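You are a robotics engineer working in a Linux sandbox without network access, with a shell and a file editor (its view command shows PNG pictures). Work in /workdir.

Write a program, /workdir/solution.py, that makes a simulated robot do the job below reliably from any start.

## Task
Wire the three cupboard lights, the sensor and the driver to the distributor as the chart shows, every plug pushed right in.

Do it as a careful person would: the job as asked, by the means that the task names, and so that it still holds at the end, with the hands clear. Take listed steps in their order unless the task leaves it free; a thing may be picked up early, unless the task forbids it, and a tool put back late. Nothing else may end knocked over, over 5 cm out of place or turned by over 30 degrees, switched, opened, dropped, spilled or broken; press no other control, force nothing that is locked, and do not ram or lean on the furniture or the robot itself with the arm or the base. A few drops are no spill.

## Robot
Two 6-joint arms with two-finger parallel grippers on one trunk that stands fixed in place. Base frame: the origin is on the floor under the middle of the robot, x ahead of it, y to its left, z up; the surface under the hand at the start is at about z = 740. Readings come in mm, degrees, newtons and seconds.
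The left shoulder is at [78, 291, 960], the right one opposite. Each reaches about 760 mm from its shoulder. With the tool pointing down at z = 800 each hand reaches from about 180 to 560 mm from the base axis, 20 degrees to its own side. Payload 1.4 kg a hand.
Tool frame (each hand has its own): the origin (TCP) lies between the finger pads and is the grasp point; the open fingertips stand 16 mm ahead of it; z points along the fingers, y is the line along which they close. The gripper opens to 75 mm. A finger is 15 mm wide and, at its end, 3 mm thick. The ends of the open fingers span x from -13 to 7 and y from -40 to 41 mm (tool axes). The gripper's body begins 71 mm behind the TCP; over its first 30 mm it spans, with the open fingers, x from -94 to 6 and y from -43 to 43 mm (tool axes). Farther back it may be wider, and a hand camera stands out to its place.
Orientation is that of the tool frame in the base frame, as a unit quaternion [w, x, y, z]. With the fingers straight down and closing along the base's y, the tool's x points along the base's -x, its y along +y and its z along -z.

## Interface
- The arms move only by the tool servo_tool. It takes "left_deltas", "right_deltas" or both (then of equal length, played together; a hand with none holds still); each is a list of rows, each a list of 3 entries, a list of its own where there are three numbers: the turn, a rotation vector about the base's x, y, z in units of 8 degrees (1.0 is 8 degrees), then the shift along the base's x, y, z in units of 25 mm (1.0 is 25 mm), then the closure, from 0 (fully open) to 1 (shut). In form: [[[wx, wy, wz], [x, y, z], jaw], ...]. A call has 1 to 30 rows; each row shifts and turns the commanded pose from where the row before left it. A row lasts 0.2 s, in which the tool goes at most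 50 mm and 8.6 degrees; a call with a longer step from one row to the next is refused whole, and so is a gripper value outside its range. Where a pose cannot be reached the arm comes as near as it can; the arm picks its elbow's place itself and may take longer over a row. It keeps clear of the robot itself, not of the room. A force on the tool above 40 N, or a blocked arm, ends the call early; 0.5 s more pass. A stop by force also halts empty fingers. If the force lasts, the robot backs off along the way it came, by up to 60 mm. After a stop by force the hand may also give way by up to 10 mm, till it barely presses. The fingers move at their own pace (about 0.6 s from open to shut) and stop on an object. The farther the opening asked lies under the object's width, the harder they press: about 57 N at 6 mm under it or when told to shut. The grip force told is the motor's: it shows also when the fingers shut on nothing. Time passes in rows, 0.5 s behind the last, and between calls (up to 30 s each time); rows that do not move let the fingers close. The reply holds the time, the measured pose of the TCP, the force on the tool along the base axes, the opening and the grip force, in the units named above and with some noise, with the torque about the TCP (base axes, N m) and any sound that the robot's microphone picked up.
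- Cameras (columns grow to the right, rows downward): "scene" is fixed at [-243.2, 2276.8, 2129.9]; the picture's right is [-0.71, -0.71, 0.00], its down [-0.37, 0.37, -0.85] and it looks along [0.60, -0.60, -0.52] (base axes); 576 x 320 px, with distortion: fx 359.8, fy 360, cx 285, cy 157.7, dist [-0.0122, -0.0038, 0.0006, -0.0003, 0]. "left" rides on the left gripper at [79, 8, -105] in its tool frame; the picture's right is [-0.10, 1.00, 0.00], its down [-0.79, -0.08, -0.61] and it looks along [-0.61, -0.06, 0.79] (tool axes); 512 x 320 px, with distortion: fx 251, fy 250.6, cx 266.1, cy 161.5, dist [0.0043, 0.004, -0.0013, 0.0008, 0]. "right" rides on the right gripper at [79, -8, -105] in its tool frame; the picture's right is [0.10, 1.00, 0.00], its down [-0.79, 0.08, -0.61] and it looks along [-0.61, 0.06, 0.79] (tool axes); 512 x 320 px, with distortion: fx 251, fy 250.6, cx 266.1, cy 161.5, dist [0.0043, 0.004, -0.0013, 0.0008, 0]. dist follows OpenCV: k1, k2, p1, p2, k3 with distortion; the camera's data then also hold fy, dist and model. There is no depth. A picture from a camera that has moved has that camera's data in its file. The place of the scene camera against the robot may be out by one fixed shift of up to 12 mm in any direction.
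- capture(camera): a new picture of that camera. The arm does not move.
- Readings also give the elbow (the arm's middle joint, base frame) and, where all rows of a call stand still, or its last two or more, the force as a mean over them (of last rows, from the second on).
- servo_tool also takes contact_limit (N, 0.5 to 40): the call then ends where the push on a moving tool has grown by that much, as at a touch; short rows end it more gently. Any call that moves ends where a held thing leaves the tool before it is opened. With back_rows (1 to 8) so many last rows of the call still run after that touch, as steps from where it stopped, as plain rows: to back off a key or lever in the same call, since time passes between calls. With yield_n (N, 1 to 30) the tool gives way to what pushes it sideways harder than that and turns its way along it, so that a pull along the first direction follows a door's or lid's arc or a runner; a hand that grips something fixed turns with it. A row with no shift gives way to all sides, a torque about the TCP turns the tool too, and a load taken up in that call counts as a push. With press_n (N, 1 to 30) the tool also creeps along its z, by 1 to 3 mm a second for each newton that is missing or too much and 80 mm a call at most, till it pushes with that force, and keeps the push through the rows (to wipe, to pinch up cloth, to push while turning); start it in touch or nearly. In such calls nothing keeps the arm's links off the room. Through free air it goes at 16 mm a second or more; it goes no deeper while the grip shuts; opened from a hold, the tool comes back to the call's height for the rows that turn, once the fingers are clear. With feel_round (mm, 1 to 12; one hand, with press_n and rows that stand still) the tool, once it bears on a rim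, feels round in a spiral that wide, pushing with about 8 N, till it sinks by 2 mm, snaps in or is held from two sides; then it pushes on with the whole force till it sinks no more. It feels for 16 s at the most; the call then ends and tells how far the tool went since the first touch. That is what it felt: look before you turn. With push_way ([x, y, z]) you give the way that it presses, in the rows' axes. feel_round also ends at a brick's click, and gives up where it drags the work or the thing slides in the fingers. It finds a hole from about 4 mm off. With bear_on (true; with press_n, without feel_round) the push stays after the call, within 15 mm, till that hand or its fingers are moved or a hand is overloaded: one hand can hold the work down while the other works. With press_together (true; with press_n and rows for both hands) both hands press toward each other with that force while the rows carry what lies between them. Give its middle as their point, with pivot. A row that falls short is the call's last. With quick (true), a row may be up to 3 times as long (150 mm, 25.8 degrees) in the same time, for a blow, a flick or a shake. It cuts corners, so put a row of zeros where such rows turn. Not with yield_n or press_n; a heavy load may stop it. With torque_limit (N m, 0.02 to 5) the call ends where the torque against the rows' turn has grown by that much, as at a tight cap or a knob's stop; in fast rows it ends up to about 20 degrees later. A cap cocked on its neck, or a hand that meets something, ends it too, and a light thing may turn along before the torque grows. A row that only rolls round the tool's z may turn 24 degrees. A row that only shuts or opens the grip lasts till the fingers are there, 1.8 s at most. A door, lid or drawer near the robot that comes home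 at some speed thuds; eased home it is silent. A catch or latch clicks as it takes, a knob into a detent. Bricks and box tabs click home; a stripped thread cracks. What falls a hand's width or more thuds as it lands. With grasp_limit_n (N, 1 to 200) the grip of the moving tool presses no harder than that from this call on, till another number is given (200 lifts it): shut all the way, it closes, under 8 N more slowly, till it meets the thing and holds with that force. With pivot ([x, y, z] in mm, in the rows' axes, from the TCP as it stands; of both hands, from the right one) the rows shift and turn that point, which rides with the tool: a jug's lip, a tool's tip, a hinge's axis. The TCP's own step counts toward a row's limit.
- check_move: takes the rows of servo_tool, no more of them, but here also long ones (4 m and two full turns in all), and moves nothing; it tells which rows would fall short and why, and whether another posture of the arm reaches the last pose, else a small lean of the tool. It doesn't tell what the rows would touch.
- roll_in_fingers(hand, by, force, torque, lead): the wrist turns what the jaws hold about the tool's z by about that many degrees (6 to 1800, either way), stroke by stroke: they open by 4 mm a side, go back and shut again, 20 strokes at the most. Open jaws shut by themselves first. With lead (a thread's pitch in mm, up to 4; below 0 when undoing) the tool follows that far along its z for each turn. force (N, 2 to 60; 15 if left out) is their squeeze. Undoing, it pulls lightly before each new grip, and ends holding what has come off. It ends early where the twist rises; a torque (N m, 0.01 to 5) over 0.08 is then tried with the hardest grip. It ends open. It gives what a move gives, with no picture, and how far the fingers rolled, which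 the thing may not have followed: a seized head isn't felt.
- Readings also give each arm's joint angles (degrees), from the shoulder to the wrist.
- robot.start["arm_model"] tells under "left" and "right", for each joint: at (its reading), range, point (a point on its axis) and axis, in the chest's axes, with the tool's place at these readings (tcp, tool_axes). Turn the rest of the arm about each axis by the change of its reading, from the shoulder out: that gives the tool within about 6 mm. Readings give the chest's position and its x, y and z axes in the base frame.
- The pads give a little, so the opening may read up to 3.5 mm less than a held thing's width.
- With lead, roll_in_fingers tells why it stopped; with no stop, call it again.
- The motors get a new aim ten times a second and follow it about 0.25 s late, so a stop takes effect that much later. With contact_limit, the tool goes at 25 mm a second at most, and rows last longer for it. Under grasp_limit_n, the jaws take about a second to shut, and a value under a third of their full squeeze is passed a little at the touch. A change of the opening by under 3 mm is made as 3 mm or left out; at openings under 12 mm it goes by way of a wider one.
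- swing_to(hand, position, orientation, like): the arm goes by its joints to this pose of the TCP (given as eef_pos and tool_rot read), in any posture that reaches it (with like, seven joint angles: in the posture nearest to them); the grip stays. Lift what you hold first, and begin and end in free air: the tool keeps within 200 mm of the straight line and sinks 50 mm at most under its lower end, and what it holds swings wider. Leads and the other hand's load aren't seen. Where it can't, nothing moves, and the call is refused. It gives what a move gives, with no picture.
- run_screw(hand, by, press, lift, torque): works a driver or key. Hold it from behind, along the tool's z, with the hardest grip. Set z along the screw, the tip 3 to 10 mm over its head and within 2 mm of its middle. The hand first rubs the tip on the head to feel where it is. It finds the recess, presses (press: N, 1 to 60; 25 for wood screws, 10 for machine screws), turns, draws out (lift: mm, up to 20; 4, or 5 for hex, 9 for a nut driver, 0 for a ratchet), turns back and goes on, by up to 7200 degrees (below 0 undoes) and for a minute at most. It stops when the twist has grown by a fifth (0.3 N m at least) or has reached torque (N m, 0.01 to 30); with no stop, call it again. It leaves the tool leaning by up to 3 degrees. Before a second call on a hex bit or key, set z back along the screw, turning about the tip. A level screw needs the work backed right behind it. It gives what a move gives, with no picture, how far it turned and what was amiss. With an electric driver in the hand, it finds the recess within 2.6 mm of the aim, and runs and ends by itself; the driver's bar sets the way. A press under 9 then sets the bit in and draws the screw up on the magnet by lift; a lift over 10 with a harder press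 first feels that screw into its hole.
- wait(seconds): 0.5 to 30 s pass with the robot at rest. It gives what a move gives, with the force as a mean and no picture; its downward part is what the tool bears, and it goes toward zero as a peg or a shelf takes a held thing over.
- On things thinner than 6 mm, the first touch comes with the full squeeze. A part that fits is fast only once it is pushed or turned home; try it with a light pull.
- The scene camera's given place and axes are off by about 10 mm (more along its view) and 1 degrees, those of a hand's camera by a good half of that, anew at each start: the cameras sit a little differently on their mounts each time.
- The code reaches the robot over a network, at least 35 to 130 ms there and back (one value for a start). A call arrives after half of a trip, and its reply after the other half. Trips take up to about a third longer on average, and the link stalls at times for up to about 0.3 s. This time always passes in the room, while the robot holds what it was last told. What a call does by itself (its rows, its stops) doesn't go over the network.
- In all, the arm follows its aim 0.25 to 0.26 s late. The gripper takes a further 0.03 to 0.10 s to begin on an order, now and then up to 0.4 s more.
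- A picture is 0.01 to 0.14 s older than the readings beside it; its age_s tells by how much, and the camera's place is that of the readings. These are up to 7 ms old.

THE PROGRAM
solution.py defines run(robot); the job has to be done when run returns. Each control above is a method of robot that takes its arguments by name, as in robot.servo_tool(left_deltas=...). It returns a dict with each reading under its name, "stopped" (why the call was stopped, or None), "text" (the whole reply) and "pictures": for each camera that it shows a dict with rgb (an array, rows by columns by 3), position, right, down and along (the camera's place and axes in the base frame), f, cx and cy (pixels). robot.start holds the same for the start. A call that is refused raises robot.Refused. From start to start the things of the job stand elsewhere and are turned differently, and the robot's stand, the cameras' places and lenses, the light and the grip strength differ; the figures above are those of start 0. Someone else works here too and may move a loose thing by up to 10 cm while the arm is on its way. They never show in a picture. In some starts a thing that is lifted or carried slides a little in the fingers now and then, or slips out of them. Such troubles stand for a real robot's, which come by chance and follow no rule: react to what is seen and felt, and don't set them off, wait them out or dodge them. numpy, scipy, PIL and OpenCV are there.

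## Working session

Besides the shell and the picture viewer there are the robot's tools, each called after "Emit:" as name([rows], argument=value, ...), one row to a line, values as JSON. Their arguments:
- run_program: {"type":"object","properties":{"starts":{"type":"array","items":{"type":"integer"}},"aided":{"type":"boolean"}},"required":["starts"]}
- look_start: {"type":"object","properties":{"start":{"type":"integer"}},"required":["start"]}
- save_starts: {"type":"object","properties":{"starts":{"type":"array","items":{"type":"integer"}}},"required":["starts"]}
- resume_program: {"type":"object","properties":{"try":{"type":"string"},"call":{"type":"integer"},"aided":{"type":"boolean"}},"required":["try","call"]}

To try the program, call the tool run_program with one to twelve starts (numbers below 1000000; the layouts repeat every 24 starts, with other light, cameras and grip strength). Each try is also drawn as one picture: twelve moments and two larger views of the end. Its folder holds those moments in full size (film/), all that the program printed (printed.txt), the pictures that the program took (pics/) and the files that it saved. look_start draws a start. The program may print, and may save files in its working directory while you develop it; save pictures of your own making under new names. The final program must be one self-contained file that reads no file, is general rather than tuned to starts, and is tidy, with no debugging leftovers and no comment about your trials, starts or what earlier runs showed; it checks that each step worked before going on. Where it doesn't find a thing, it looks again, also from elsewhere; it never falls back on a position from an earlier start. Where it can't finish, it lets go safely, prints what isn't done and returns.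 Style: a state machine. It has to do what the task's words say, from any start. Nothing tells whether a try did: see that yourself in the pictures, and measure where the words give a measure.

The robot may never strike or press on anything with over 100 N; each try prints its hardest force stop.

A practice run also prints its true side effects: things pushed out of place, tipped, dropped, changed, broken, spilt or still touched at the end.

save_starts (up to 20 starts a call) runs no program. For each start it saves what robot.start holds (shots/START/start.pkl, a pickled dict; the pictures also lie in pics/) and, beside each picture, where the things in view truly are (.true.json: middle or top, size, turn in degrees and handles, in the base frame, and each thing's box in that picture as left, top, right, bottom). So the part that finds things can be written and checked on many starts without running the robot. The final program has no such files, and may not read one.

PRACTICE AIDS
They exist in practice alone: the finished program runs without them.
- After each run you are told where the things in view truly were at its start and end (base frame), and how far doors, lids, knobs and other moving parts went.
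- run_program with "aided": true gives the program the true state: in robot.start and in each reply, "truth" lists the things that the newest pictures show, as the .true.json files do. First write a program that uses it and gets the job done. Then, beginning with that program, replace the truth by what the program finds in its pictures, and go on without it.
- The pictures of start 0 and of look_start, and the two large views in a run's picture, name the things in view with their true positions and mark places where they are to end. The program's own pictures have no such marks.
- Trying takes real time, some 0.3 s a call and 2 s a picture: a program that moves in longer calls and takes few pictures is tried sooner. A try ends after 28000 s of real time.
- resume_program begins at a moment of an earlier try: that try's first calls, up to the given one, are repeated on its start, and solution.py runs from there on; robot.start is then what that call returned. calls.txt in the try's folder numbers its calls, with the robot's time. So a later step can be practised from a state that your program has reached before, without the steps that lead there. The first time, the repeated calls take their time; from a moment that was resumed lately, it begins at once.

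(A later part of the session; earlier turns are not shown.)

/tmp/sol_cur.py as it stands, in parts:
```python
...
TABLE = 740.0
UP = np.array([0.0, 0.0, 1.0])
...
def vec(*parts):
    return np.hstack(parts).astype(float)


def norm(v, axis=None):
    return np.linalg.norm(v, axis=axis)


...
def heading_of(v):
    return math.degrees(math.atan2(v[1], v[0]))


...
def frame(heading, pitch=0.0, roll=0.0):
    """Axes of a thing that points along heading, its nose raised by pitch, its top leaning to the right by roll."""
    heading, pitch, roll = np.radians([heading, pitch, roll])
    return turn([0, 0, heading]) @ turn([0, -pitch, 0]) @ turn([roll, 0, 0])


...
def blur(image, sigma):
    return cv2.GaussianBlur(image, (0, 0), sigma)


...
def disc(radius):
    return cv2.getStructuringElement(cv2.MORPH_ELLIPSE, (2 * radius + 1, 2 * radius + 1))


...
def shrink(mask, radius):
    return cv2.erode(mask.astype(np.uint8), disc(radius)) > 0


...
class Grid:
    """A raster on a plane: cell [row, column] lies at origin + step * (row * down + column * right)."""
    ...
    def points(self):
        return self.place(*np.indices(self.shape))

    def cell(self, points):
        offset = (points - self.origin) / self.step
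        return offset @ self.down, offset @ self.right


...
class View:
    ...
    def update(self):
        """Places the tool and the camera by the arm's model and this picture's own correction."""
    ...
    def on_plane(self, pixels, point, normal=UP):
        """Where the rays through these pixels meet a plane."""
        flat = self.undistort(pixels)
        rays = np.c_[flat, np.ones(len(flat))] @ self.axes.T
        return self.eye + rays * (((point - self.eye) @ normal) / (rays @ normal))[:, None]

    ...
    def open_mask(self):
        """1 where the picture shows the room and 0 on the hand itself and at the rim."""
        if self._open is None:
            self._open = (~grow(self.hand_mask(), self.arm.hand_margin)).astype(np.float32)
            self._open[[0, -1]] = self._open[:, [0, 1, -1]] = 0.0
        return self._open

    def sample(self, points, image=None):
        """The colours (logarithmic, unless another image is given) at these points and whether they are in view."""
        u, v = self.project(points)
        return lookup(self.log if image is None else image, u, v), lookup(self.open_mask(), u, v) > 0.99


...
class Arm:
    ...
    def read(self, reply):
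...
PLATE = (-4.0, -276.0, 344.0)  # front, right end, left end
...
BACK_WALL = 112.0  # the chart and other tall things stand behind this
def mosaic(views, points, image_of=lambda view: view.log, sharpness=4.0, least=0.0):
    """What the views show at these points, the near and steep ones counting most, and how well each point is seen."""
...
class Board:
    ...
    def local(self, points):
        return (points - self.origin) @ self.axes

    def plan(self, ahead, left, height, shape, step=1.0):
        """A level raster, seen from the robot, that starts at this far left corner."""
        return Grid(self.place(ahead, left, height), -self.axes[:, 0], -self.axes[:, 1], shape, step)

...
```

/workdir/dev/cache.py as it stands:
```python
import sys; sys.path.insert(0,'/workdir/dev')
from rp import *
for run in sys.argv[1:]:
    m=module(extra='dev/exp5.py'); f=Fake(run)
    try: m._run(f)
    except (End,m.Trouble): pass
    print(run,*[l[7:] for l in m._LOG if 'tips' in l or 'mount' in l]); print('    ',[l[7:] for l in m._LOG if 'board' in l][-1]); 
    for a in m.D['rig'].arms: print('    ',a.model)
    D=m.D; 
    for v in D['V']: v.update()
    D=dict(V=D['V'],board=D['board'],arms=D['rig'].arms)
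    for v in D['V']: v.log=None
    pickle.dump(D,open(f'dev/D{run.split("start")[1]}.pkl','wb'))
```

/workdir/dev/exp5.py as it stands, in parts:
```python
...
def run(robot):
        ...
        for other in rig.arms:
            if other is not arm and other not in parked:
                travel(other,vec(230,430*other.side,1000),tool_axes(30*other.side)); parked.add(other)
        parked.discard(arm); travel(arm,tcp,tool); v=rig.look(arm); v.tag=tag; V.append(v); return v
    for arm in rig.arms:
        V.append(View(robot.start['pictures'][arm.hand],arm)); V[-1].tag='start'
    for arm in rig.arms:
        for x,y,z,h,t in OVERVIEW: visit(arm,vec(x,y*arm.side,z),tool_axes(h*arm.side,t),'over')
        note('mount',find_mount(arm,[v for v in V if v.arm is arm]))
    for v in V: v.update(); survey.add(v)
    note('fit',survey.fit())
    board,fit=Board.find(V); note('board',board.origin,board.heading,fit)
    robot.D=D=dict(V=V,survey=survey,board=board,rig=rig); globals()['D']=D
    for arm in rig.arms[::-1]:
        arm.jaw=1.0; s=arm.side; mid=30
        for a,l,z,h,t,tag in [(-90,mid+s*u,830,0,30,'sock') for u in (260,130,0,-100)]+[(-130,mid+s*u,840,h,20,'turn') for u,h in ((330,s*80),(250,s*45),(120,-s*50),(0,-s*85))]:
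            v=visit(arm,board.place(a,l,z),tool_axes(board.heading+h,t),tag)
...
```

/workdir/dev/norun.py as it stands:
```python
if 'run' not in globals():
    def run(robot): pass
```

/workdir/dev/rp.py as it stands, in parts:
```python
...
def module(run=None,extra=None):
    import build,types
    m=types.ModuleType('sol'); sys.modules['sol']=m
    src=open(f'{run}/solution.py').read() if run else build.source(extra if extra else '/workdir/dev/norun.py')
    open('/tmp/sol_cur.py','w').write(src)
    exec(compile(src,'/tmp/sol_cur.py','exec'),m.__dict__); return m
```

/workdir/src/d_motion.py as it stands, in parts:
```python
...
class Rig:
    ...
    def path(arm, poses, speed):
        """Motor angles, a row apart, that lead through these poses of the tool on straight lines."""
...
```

```bash
cd /workdir && sed -i "s/note('mount',find_mount(arm,\[v for v in V if v.arm is arm\]))/note('mount',find_mount(arm,[v for v in V if v.arm is arm]) or find_mount(arm,[v for v in V if v.arm is arm][:3]) or find_mount(arm,[v for v in V if v.arm is arm][3:]))/" dev/exp5.py && python3 dev/cache.py runs/008_start16 | cut -c1-200; cat > dev/ld.py <<'E'
import sys; sys.path.insert(0,'/workdir/dev')
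from rp import *
import time,json
m=module(); globals().update({k:v for k,v in m.__dict__.items() if not k.startswith('_')})
def load(s):
    D=pickle.load(open(f'/workdir/dev/D{s}.pkl','rb'))
    for v in D['V']: v.log=np.log(v.rgb.astype(np.float32)+10)
    return D['V'],D['board'],D['arms']
def save(ims,cols=1,name='a'):
    ims=[np.clip(np.dstack([i]*3) if i.ndim==2 else i,0,255).astype('u1') for i in ims]
    h=max(i.shape[0] for i in ims)+2; w=max(i.shape[1] for i in ims)+2; M=np.zeros((h*-(-len(ims)//cols),w*cols,3),'u1')
    for k,i in enumerate(ims): M[k//cols*h:k//cols*h+i.shape[0],k%cols*w:k%cols*w+i.shape[1]]=i
    cv2.imwrite(f'/workdir/view/{name}.png',M[:,:,::-1])
def zoom(i,k): return cv2.resize(np.ascontiguousarray(i),None,fx=k,fy=k,interpolation=cv2.INTER_CUBIC)
E
python3 - <<'E'
exec(open('/workdir/dev/ld.py').read())
out=[]
for s in (2,4,5,8,9,13,14,16,20,0):
    V,b,A=load(s); W=[v for v in V if v.tag=='lead']
    g=b.plan(20,520,744,(310,900)); c,q=mosaic(W,g.points()); out.append((np.exp(c)-10)*1.3)
save(out,2)
E
```

```text
diverged at 51 servo_tool capture
runs/008_start16 tips [[195.4, 134.5], [338.8, 123.0]] [-4.54 -0.27  4.3 ] [np.float64(0.13), np.float64(0.13)] mount True tips [[192.7, 127.0], [338.3, 142.5]] [-4.56  0.85  9.02] [np.float64(0.82), 
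     board [484.02  31.98   0.  ] 0.5 0.764671
     [-0.52 -0.48 -0.32  0.48  0.51 -0.37  0.3  -0.    2.06  3.64  0.21 -0.21 -0.02  2.33  0.1  -2.99  1.92]
     [ 0.79 -0.41 -0.02 -2.02  0.69  0.49  0.31 -0.03  1.65  2.89 -0.01  0.07  0.    2.42  0.08 -2.46  1.41]
```

View /workdir/view/a.png

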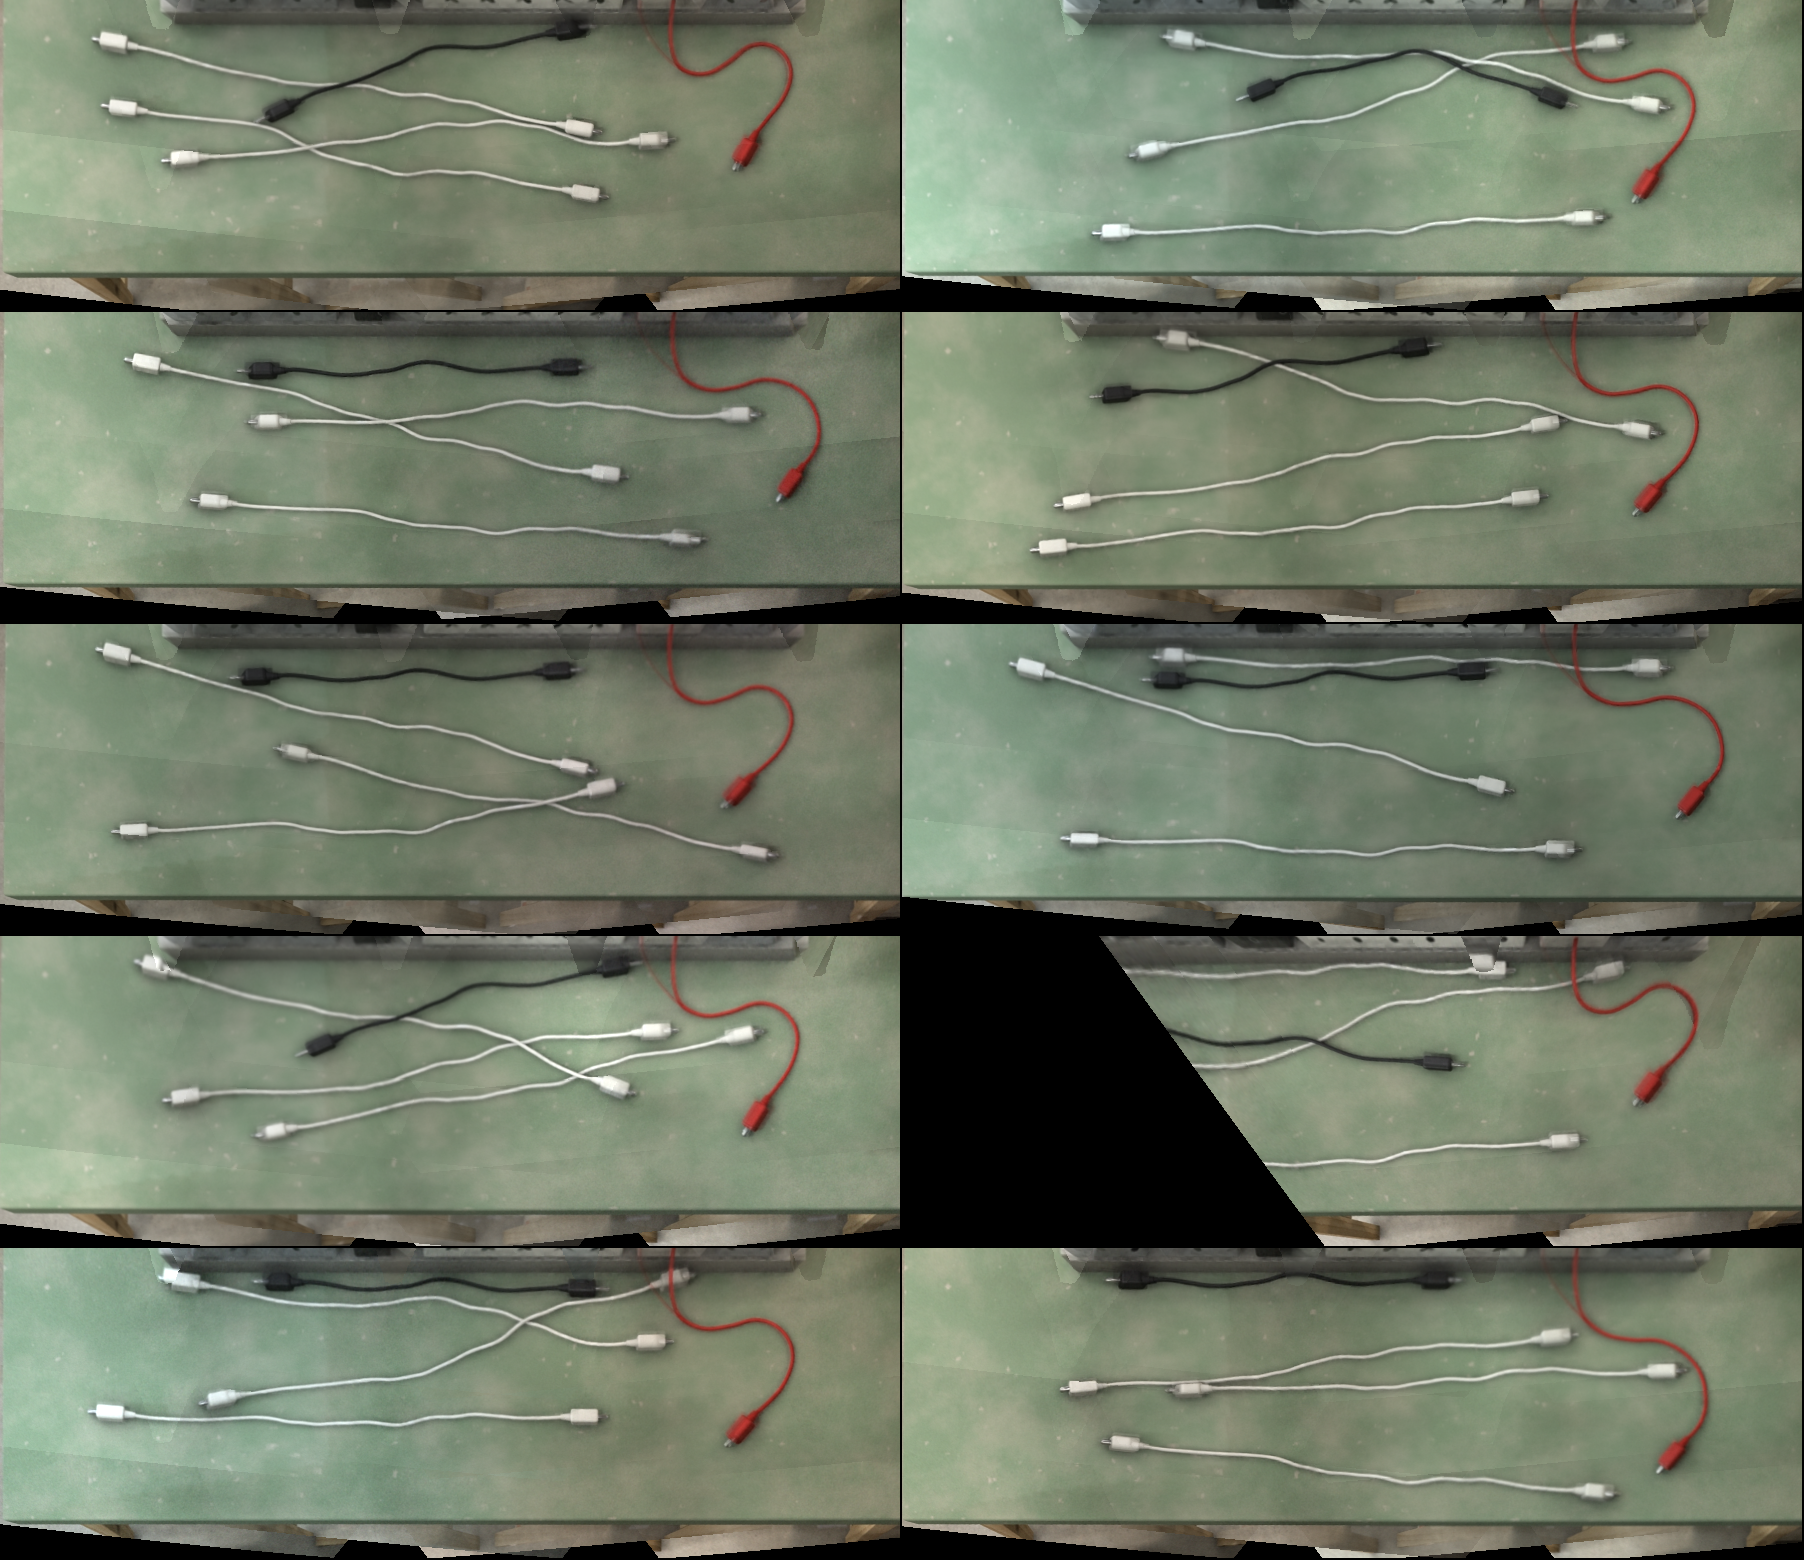

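```bash
cd /workdir && cat > src/g_leads.py <<'E'
# ----------------------------------------------------------------------------------------------------------------
# Plugs and leads on the table. A plug's frame: the middle of its body, x along the pin
# ----------------------------------------------------------------------------------------------------------------

COLOURS = WHITE, BLACK, RED = ("white", "black", "red")
HALF_LENGTH, HALF_WIDTH, TAIL, CABLE_RADIUS = 13.0, 6.5, 10.0, 1.75
PIN = {WHITE: 10.0, BLACK: 15.0, RED: 10.0}
TABLE_FRONT, TABLE_RIGHT, TABLE_LEFT = -248.0, -440.0, 505.0
BODY = np.array(list(itertools.product((-HALF_LENGTH, HALF_LENGTH), *[(-HALF_WIDTH, HALF_WIDTH)] * 2)))


class Plug:
    """A plug and how it lies; fit tells how clearly it was seen."""

    def __init__(self, colour, centre, axes, fit=0.0):
        self.colour, self.centre, self.axes, self.fit = colour, vec(centre), axes, fit

    @property
    def heading(self):
        return heading_of(self.axes[:, 0])

    def place(self, along, left=0.0, up=0.0):
        return self.centre + np.stack(np.broadcast_arrays(along, left, up), -1) @ self.axes.T

    def __repr__(self):  #DBG
        return f"<{self.colour} {self.centre.round(1)} h{self.heading:.0f} f{self.fit:.2f}>"  #DBG


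def on_table(local, margin=0.0):
    """Whether these places, in the board's frame, lie on the free part of the table."""
    ahead, left = local[..., 0], local[..., 1]
    plate = (ahead > PLATE[0] - margin) & (left > PLATE[1] - margin) & (left < PLATE[2] + margin)
    return ((ahead > TABLE_FRONT + margin) & (ahead < BACK_WALL - margin) & (left > TABLE_RIGHT + margin)
            & (left < TABLE_LEFT - margin) & ~plate)


def paints(view, board):
    """How white, black and red each pixel is against the table around it, in three channels of about 0 to 1."""
    small = cv2.resize(view.log, None, fx=0.25, fy=0.25, interpolation=cv2.INTER_AREA)
    pixels = 4.0 * np.indices(small.shape[:2])[::-1].reshape(2, -1).T + 1.5
    places = view.on_plane(pixels, UP * TABLE)
    table = on_table(board.local(places), 3.0) & ((places - view.eye) @ view.axes[:, 2] > 0)
    table = (table.reshape(small.shape[:2]) & shrink(view.open_mask(), 4)[2::4, 2::4]).astype(np.float32)
    if table.sum() < 30:
        return np.zeros_like(view.log)
    typical = np.median(small[table > 0], 0)
    ground = np.broadcast_to(typical, small.shape)
    for spread, sigma in ((0.25, 8.0), (0.14, 4.0), (0.1, 3.0)):
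        weight = table * np.exp(-((small - ground) ** 2).mean(2) / spread ** 2)
        ground = (blur(small * weight[..., None], sigma) + 0.02 * ground) / (blur(weight, sigma) + 0.02)[..., None]
    relief = blur(view.log, 0.5) - cv2.resize(ground, view.rgb.shape[1::-1], interpolation=cv2.INTER_LINEAR)
    light, red = relief.mean(2), (relief[..., 0] - relief[..., 1:].mean(2) - 0.25) / 0.7
    other = 1.0 - np.clip(2.0 * red, 0.0, 1.0)
    return np.dstack([np.clip(light / 0.45, -0.25, 1.2) * other, np.clip((-light - 0.3) / 0.7, -0.25, 1.2) * other,
                      np.clip(red, 0.0, 1.2)])


def plug_fit(view, image, centres, axes, margin):
    """How well plugs in these poses fit one channel of a view's paints, and what share of each one is in view."""
    eye = np.einsum("nij,ni->nj", axes, view.eye - centres)

    def shade(points):
        values, seen = view.sample(centres[:, None] + np.einsum("nij,pj->npi", axes, points), image)
        return values, seen.astype(np.float32)

    def step(points, normal):
        (inner, seen), (outer, seen_too) = shade(points - margin * normal), shade(points + margin * normal)
        return ((inner - outer) * seen * seen_too).sum(1) / np.maximum((seen * seen_too).sum(1), 0.5 * len(points))

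    top, seen = shade(np.array([(x, y, HALF_WIDTH) for x in np.linspace(-10, 10, 5) for y in (-4, 0, 4)]))
    top = np.minimum(top, 1.0)
    fit = (top * seen).sum(1) / np.maximum(seen.sum(1), 1.0)
    for axis, sign in itertools.product((0, 1), (-1, 1)):
        normal, half = sign * np.eye(3)[axis], BODY[-1, axis]
        spots = np.linspace(-11, 11, 7) if axis else (-5.0, -3.5, 3.5, 5.0)
        edge = half * normal + np.outer(spots, np.eye(3)[1 - axis])
        shown = np.clip((eye @ normal - half) / np.maximum(eye[:, 2], 1.0) * HALF_WIDTH / margin, 0.0, 1.0)
        upper, lower = step(edge + HALF_WIDTH * UP, normal), step(edge - (HALF_WIDTH - 1.0) * UP, normal)
        fit = fit + (0.4 if axis else 0.3) * (np.maximum(upper, -0.1) + shown * np.maximum(lower, 0.0))
    for weight, spots in ((0.35, [(-16, -2, 2), (-16, 2, 2), (-19, 0, 3), (-22, 0, 2), (-27, 0, 0), (-32, 0, -1)]),
                          (-0.35, [(17, -3.5, 0), (17, 3.5, 0), (21, 0, 0), (26, 0, 0), (30, 0, 0), (34, 0, -1)])):
        values, there = shade(np.array(spots, float))
        fit = fit + weight * (np.clip(values, 0.0, 1.0) * there).mean(1)
    return fit, seen.mean(1)


class Scan:
    """What some views of the table show of the plugs and leads."""

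    def __init__(self, views, board):
        self.views, self.board = views, board
        self.paints = {view: paints(view, board) for view in views}

    def picture(self, grid):
        """The paints on a raster, and how well each cell is seen."""
        return mosaic(self.views, grid.points(), self.paints.get)

    def fits(self, colour, centres, axes, margin):
        middle = centres.mean(0)
        rated = [(view.sample(middle)[1] * (view.eye[2] - TABLE) / norm(view.eye - middle) ** 2, view) for view in self.views]
        total, weights = np.zeros(len(centres)), np.full(len(centres), 1e-30)
        for quality, view in sorted(rated, key=lambda pair: -pair[0])[:3]:
            if quality > 0:
                image = np.ascontiguousarray(self.paints[view][..., COLOURS.index(colour)])
                fit, share = plug_fit(view, image, centres, axes, margin)
                weight = quality ** 2 * (share.mean() ** 4 + 1e-3)
                total, weights = total + weight * fit, weights + weight
        return total / weights

    def search(self, plug, reach, step, turns, margin):
        """The best of the poses around that of a plug."""
        shifts = np.arange(-reach, reach + 0.01, step)
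        centres = plug.place(*np.meshgrid(shifts, shifts)).reshape(-1, 3)
        axes = np.array([frame(plug.heading + angle) for angle in turns])
        centres, axes = np.repeat(centres, len(axes), 0), np.tile(axes, (len(centres), 1, 1))
        fits = self.fits(plug.colour, centres, axes, margin)
        return Plug(plug.colour, centres[fits.argmax()], axes[fits.argmax()], fits.max())

    def sharpen(self, plug):
        plug = self.search(plug, 3.0, 1.0, np.arange(-12, 13, 4), 1.6)
        return self.search(plug, 1.0, 0.5, np.arange(-3, 4, 1.5), 1.2)

    def plugs(self, colour, around=None, reach=None):
        """All that may be plugs of a colour, the clearest first."""
        if around is None:
            grid = self.board.plan(60, TABLE_LEFT, TABLE + 11.0, (215, 630), 1.5)
        else:
            grid = Grid(vec(around[:2] + reach, TABLE + 11.0), (-1, 0, 0), (0, -1, 0), (int(reach / 0.75),) * 2, 1.5)
        picture, quality = self.picture(grid)
        inside = on_table(self.board.local(grid.points()), -4.0) & (quality > 0.2)
        solid = blur(cv2.morphologyEx(np.clip(picture[..., COLOURS.index(colour)], 0, 1) * inside, cv2.MORPH_OPEN, disc(2)), 3.0)
        peaks = np.argwhere((solid == cv2.dilate(solid, disc(5))) & (solid > 0.12))
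        found = []
        for row, column in sorted(peaks, key=lambda peak: -solid[tuple(peak)])[:16]:
            plug = Plug(colour, vec(grid.place(row, column)[:2], TABLE + HALF_WIDTH), np.eye(3))
            plug = self.search(plug, 6.0, 2.0, np.arange(0, 360, 15), 2.2)
            reverse = Plug(colour, plug.centre, frame(plug.heading + 180))
            found.append(max(self.sharpen(plug), self.sharpen(reverse), key=lambda each: each.fit))
        distinct = []
        for plug in sorted(found, key=lambda each: -each.fit):
            if on_table(self.board.local(plug.centre), 2.0) and not any(overlap(plug, other) for other in distinct):
                distinct.append(plug)
        return distinct


def overlap(plug, other):
    axis, other_axis = [each.place(np.linspace(-14, 8, 6)) for each in (plug, other)]
    return norm(axis[:, None, :2] - other_axis[:, :2], 2).min() < 8.0
E
cat > dev/truth.py <<'E'
import json,glob,re
def true_plugs(s):
    T={}
    for f in glob.glob(f'/workdir/shots/{s%24}/pics/*.true.json'):
        for t in json.load(open(f))['things']:
            if 'plug' in t['name']: T[tuple(t['centre'])]=t['name'].split()[0]
    return T
E
python3 dev/cache.py runs/008_start16 >/dev/null; cat > dev/t1.py <<'E'
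exec(open('/workdir/dev/ld.py').read()); exec(open('/workdir/dev/truth.py').read())
out=[]
for s in (2,4,5,8,9,13,14,20,0):
    V,b,A=load(s); W=[v for v in V if v.tag=='lead']; t=time.time()
    S=Scan(W,b); t1=time.time()-t; g=b.plan(20,520,746.5,(310,900)); c,q=S.picture(g); im=np.clip(60+150*(c@[[1,1,1],[-.4,-.4,1],[1,-.4,-.4]]),0,255).astype('u1')
    T=true_plugs(s); E=[]; print(s,end=' ')
    for col,n in zip(COLOURS,(6,2,1)):
        P=S.plugs(col); print(col,' '.join(f'{p.fit:.2f}' for p in P[:n]),'|',' '.join(f'{p.fit:.2f}' for p in P[n:n+3]),end='  ')
        for k,p in enumerate(P):
            pts=np.array(g.cell(p.place(np.array([-13,13,23,13,-13]),np.array([7,7,0,-7,-7]))))[::-1].T
            cv2.polylines(im,[np.int32(pts*8)],True,(0,255,0) if k<n else (255,255,0),1,cv2.LINE_AA,3)
            if k<n:
                tt=[c for c in T if T[c]==col and norm(vec(c)-p.centre)<25]
                if tt: E.append((p.place((PIN[col]-10)/2)[:2],min(tt,key=lambda c:norm(vec(c)-p.centre))[:2]))
    a,c=map(np.array,zip(*E)); M=cv2.estimateAffinePartial2D(a,c,method=cv2.LMEDS)[0]; r=a@M[:,:2].T+M[:,2]-c
    print('\n    t',round(t1,2),round(time.time()-t,1),len(a),'res',np.abs(r).max(0),r.std(0)); out.append(im)
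save(out,2)
E
python3 dev/t1.py
```

```text
2 white 2.98 2.93 2.88 2.80 2.49 2.48 | 1.14 1.04 0.96  black 1.70 1.61 | 0.42  red 1.95 | 0.77 0.66  
    t 0.14 2.8 9 res [1.02 0.6 ] [0.54 0.31]
4 white 2.88 2.85 2.66 2.47 2.23 2.19 | 1.21 1.14 1.00  black 1.66 1.53 | 0.82 0.65 0.60  red 2.03 | 0.70 0.61 0.60  
    t 0.15 2.8 9 res [0.98 0.9 ] [0.58 0.59]
5 white 2.82 2.81 2.79 2.75 2.73 2.67 | 1.17 1.17 0.72  black 1.55 1.39 | 0.43 0.39  red 2.35 | 0.61 0.57  
    t 0.13 2.6 9 res [1.15 1.2 ] [0.69 0.58]
8 white 3.04 2.94 2.92 2.90 2.74 2.31 | 1.07 1.02 0.69  black 2.04 1.77 | 0.74 0.48  red 2.10 | 0.68 0.65  
    t 0.13 2.8 9 res [1.25 1.13] [0.57 0.48]
9 white 2.72 2.66 2.66 2.62 2.58 2.56 | 1.09 0.92 0.84  black 1.55 1.54 | 0.42  red 1.89 | 0.57 0.56  
    t 0.13 2.9 9 res [0.94 0.56] [0.51 0.35]
13 white 2.89 2.81 2.80 2.65 2.58 2.38 | 1.18 0.99 0.82  black 1.57 1.33 | 0.65 0.65 0.53  red 2.25 | 0.71 0.66 0.58  
    t 0.13 3.1 9 res [3.56 2.69] [1.2  0.89]
14 white 2.77 2.76 2.69 2.60 2.30 1.90 | 1.09 1.03 0.96  black 1.62 1.46 | 0.62 0.42  red 2.08 | 0.60 0.59  
    t 0.14 2.8 8 res [4.65 7.78] [1.63 2.71]
20 white 2.79 2.75 2.64 2.40 2.16 1.40 | 1.17 1.08 0.80  black 1.72 1.65 | 1.01 0.99 0.86  red 2.02 | 0.65 0.64  
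    t 0.13 2.6 9 res [1.28 1.14] [0.62 0.68]
0 white 2.84 2.79 2.77 2.62 2.52 2.43 | 1.20 1.01 0.75  black 1.89 1.65 | 0.80 0.37  red 2.16 | 0.51  
    t 0.12 2.7 9 res [0.64 1.31] [0.45 0.61]
```

View /workdir/view/a.png

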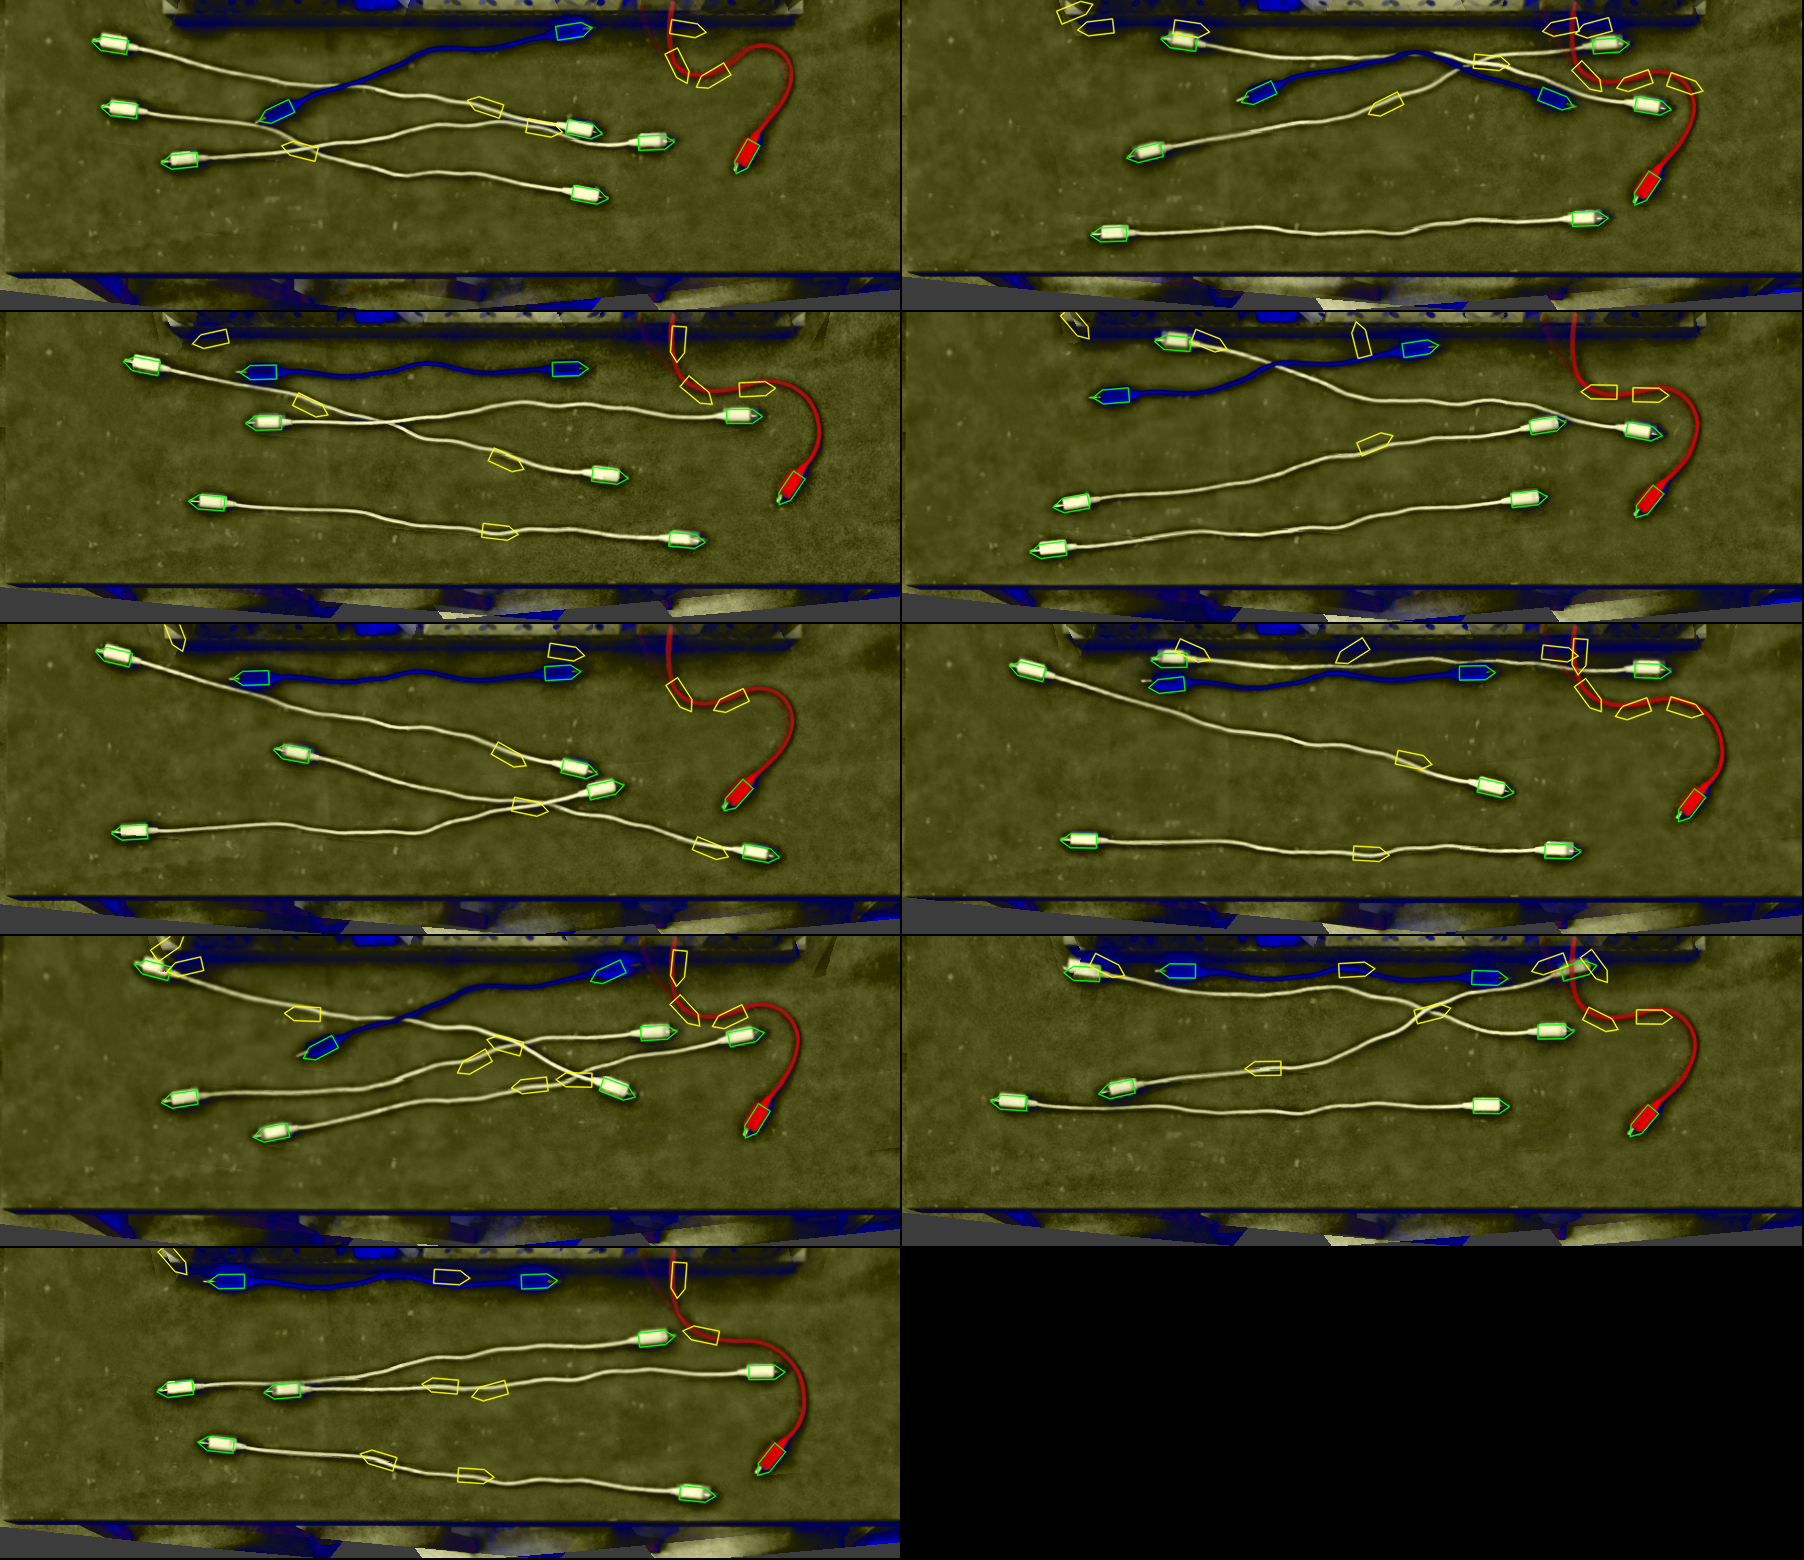

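```bash
cd /workdir && ls && wc -l src/*.py dev/*.py
```

```text
dev
pics
runs
shots
solution.py
src
start0
view
  210 src/a_geometry.py
  138 src/b_arm.py
  194 src/c_calibration.py
  110 src/d_motion.py
  145 src/e_board.py
  148 src/g_leads.py
   19 dev/an1.py
   10 dev/build.py
   13 dev/cache.py
   18 dev/cal1.py
   24 dev/exp2.py
    9 dev/exp3.py
   33 dev/exp4.py
   46 dev/exp5.py
   30 dev/explib.py
   13 dev/fing.py
   28 dev/geo.py
   22 dev/geo2.py
   30 dev/hooks.py
   41 dev/kin.py
   20 dev/lag.py
   15 dev/lag2.py
   17 dev/lag3.py
   14 dev/ld.py
    2 dev/norun.py
   19 dev/ortho.py
   12 dev/ortho2.py
   11 dev/reach.py
   28 dev/rp.py
   29 dev/sfm.py
   48 dev/sfm2.py
   34 dev/sfm3.py
   24 dev/sfm4.py
   44 dev/sfm5.py
   17 dev/t1.py
   19 dev/tips.py
    7 dev/truth.py
   13 dev/up.py
 1654 total
```

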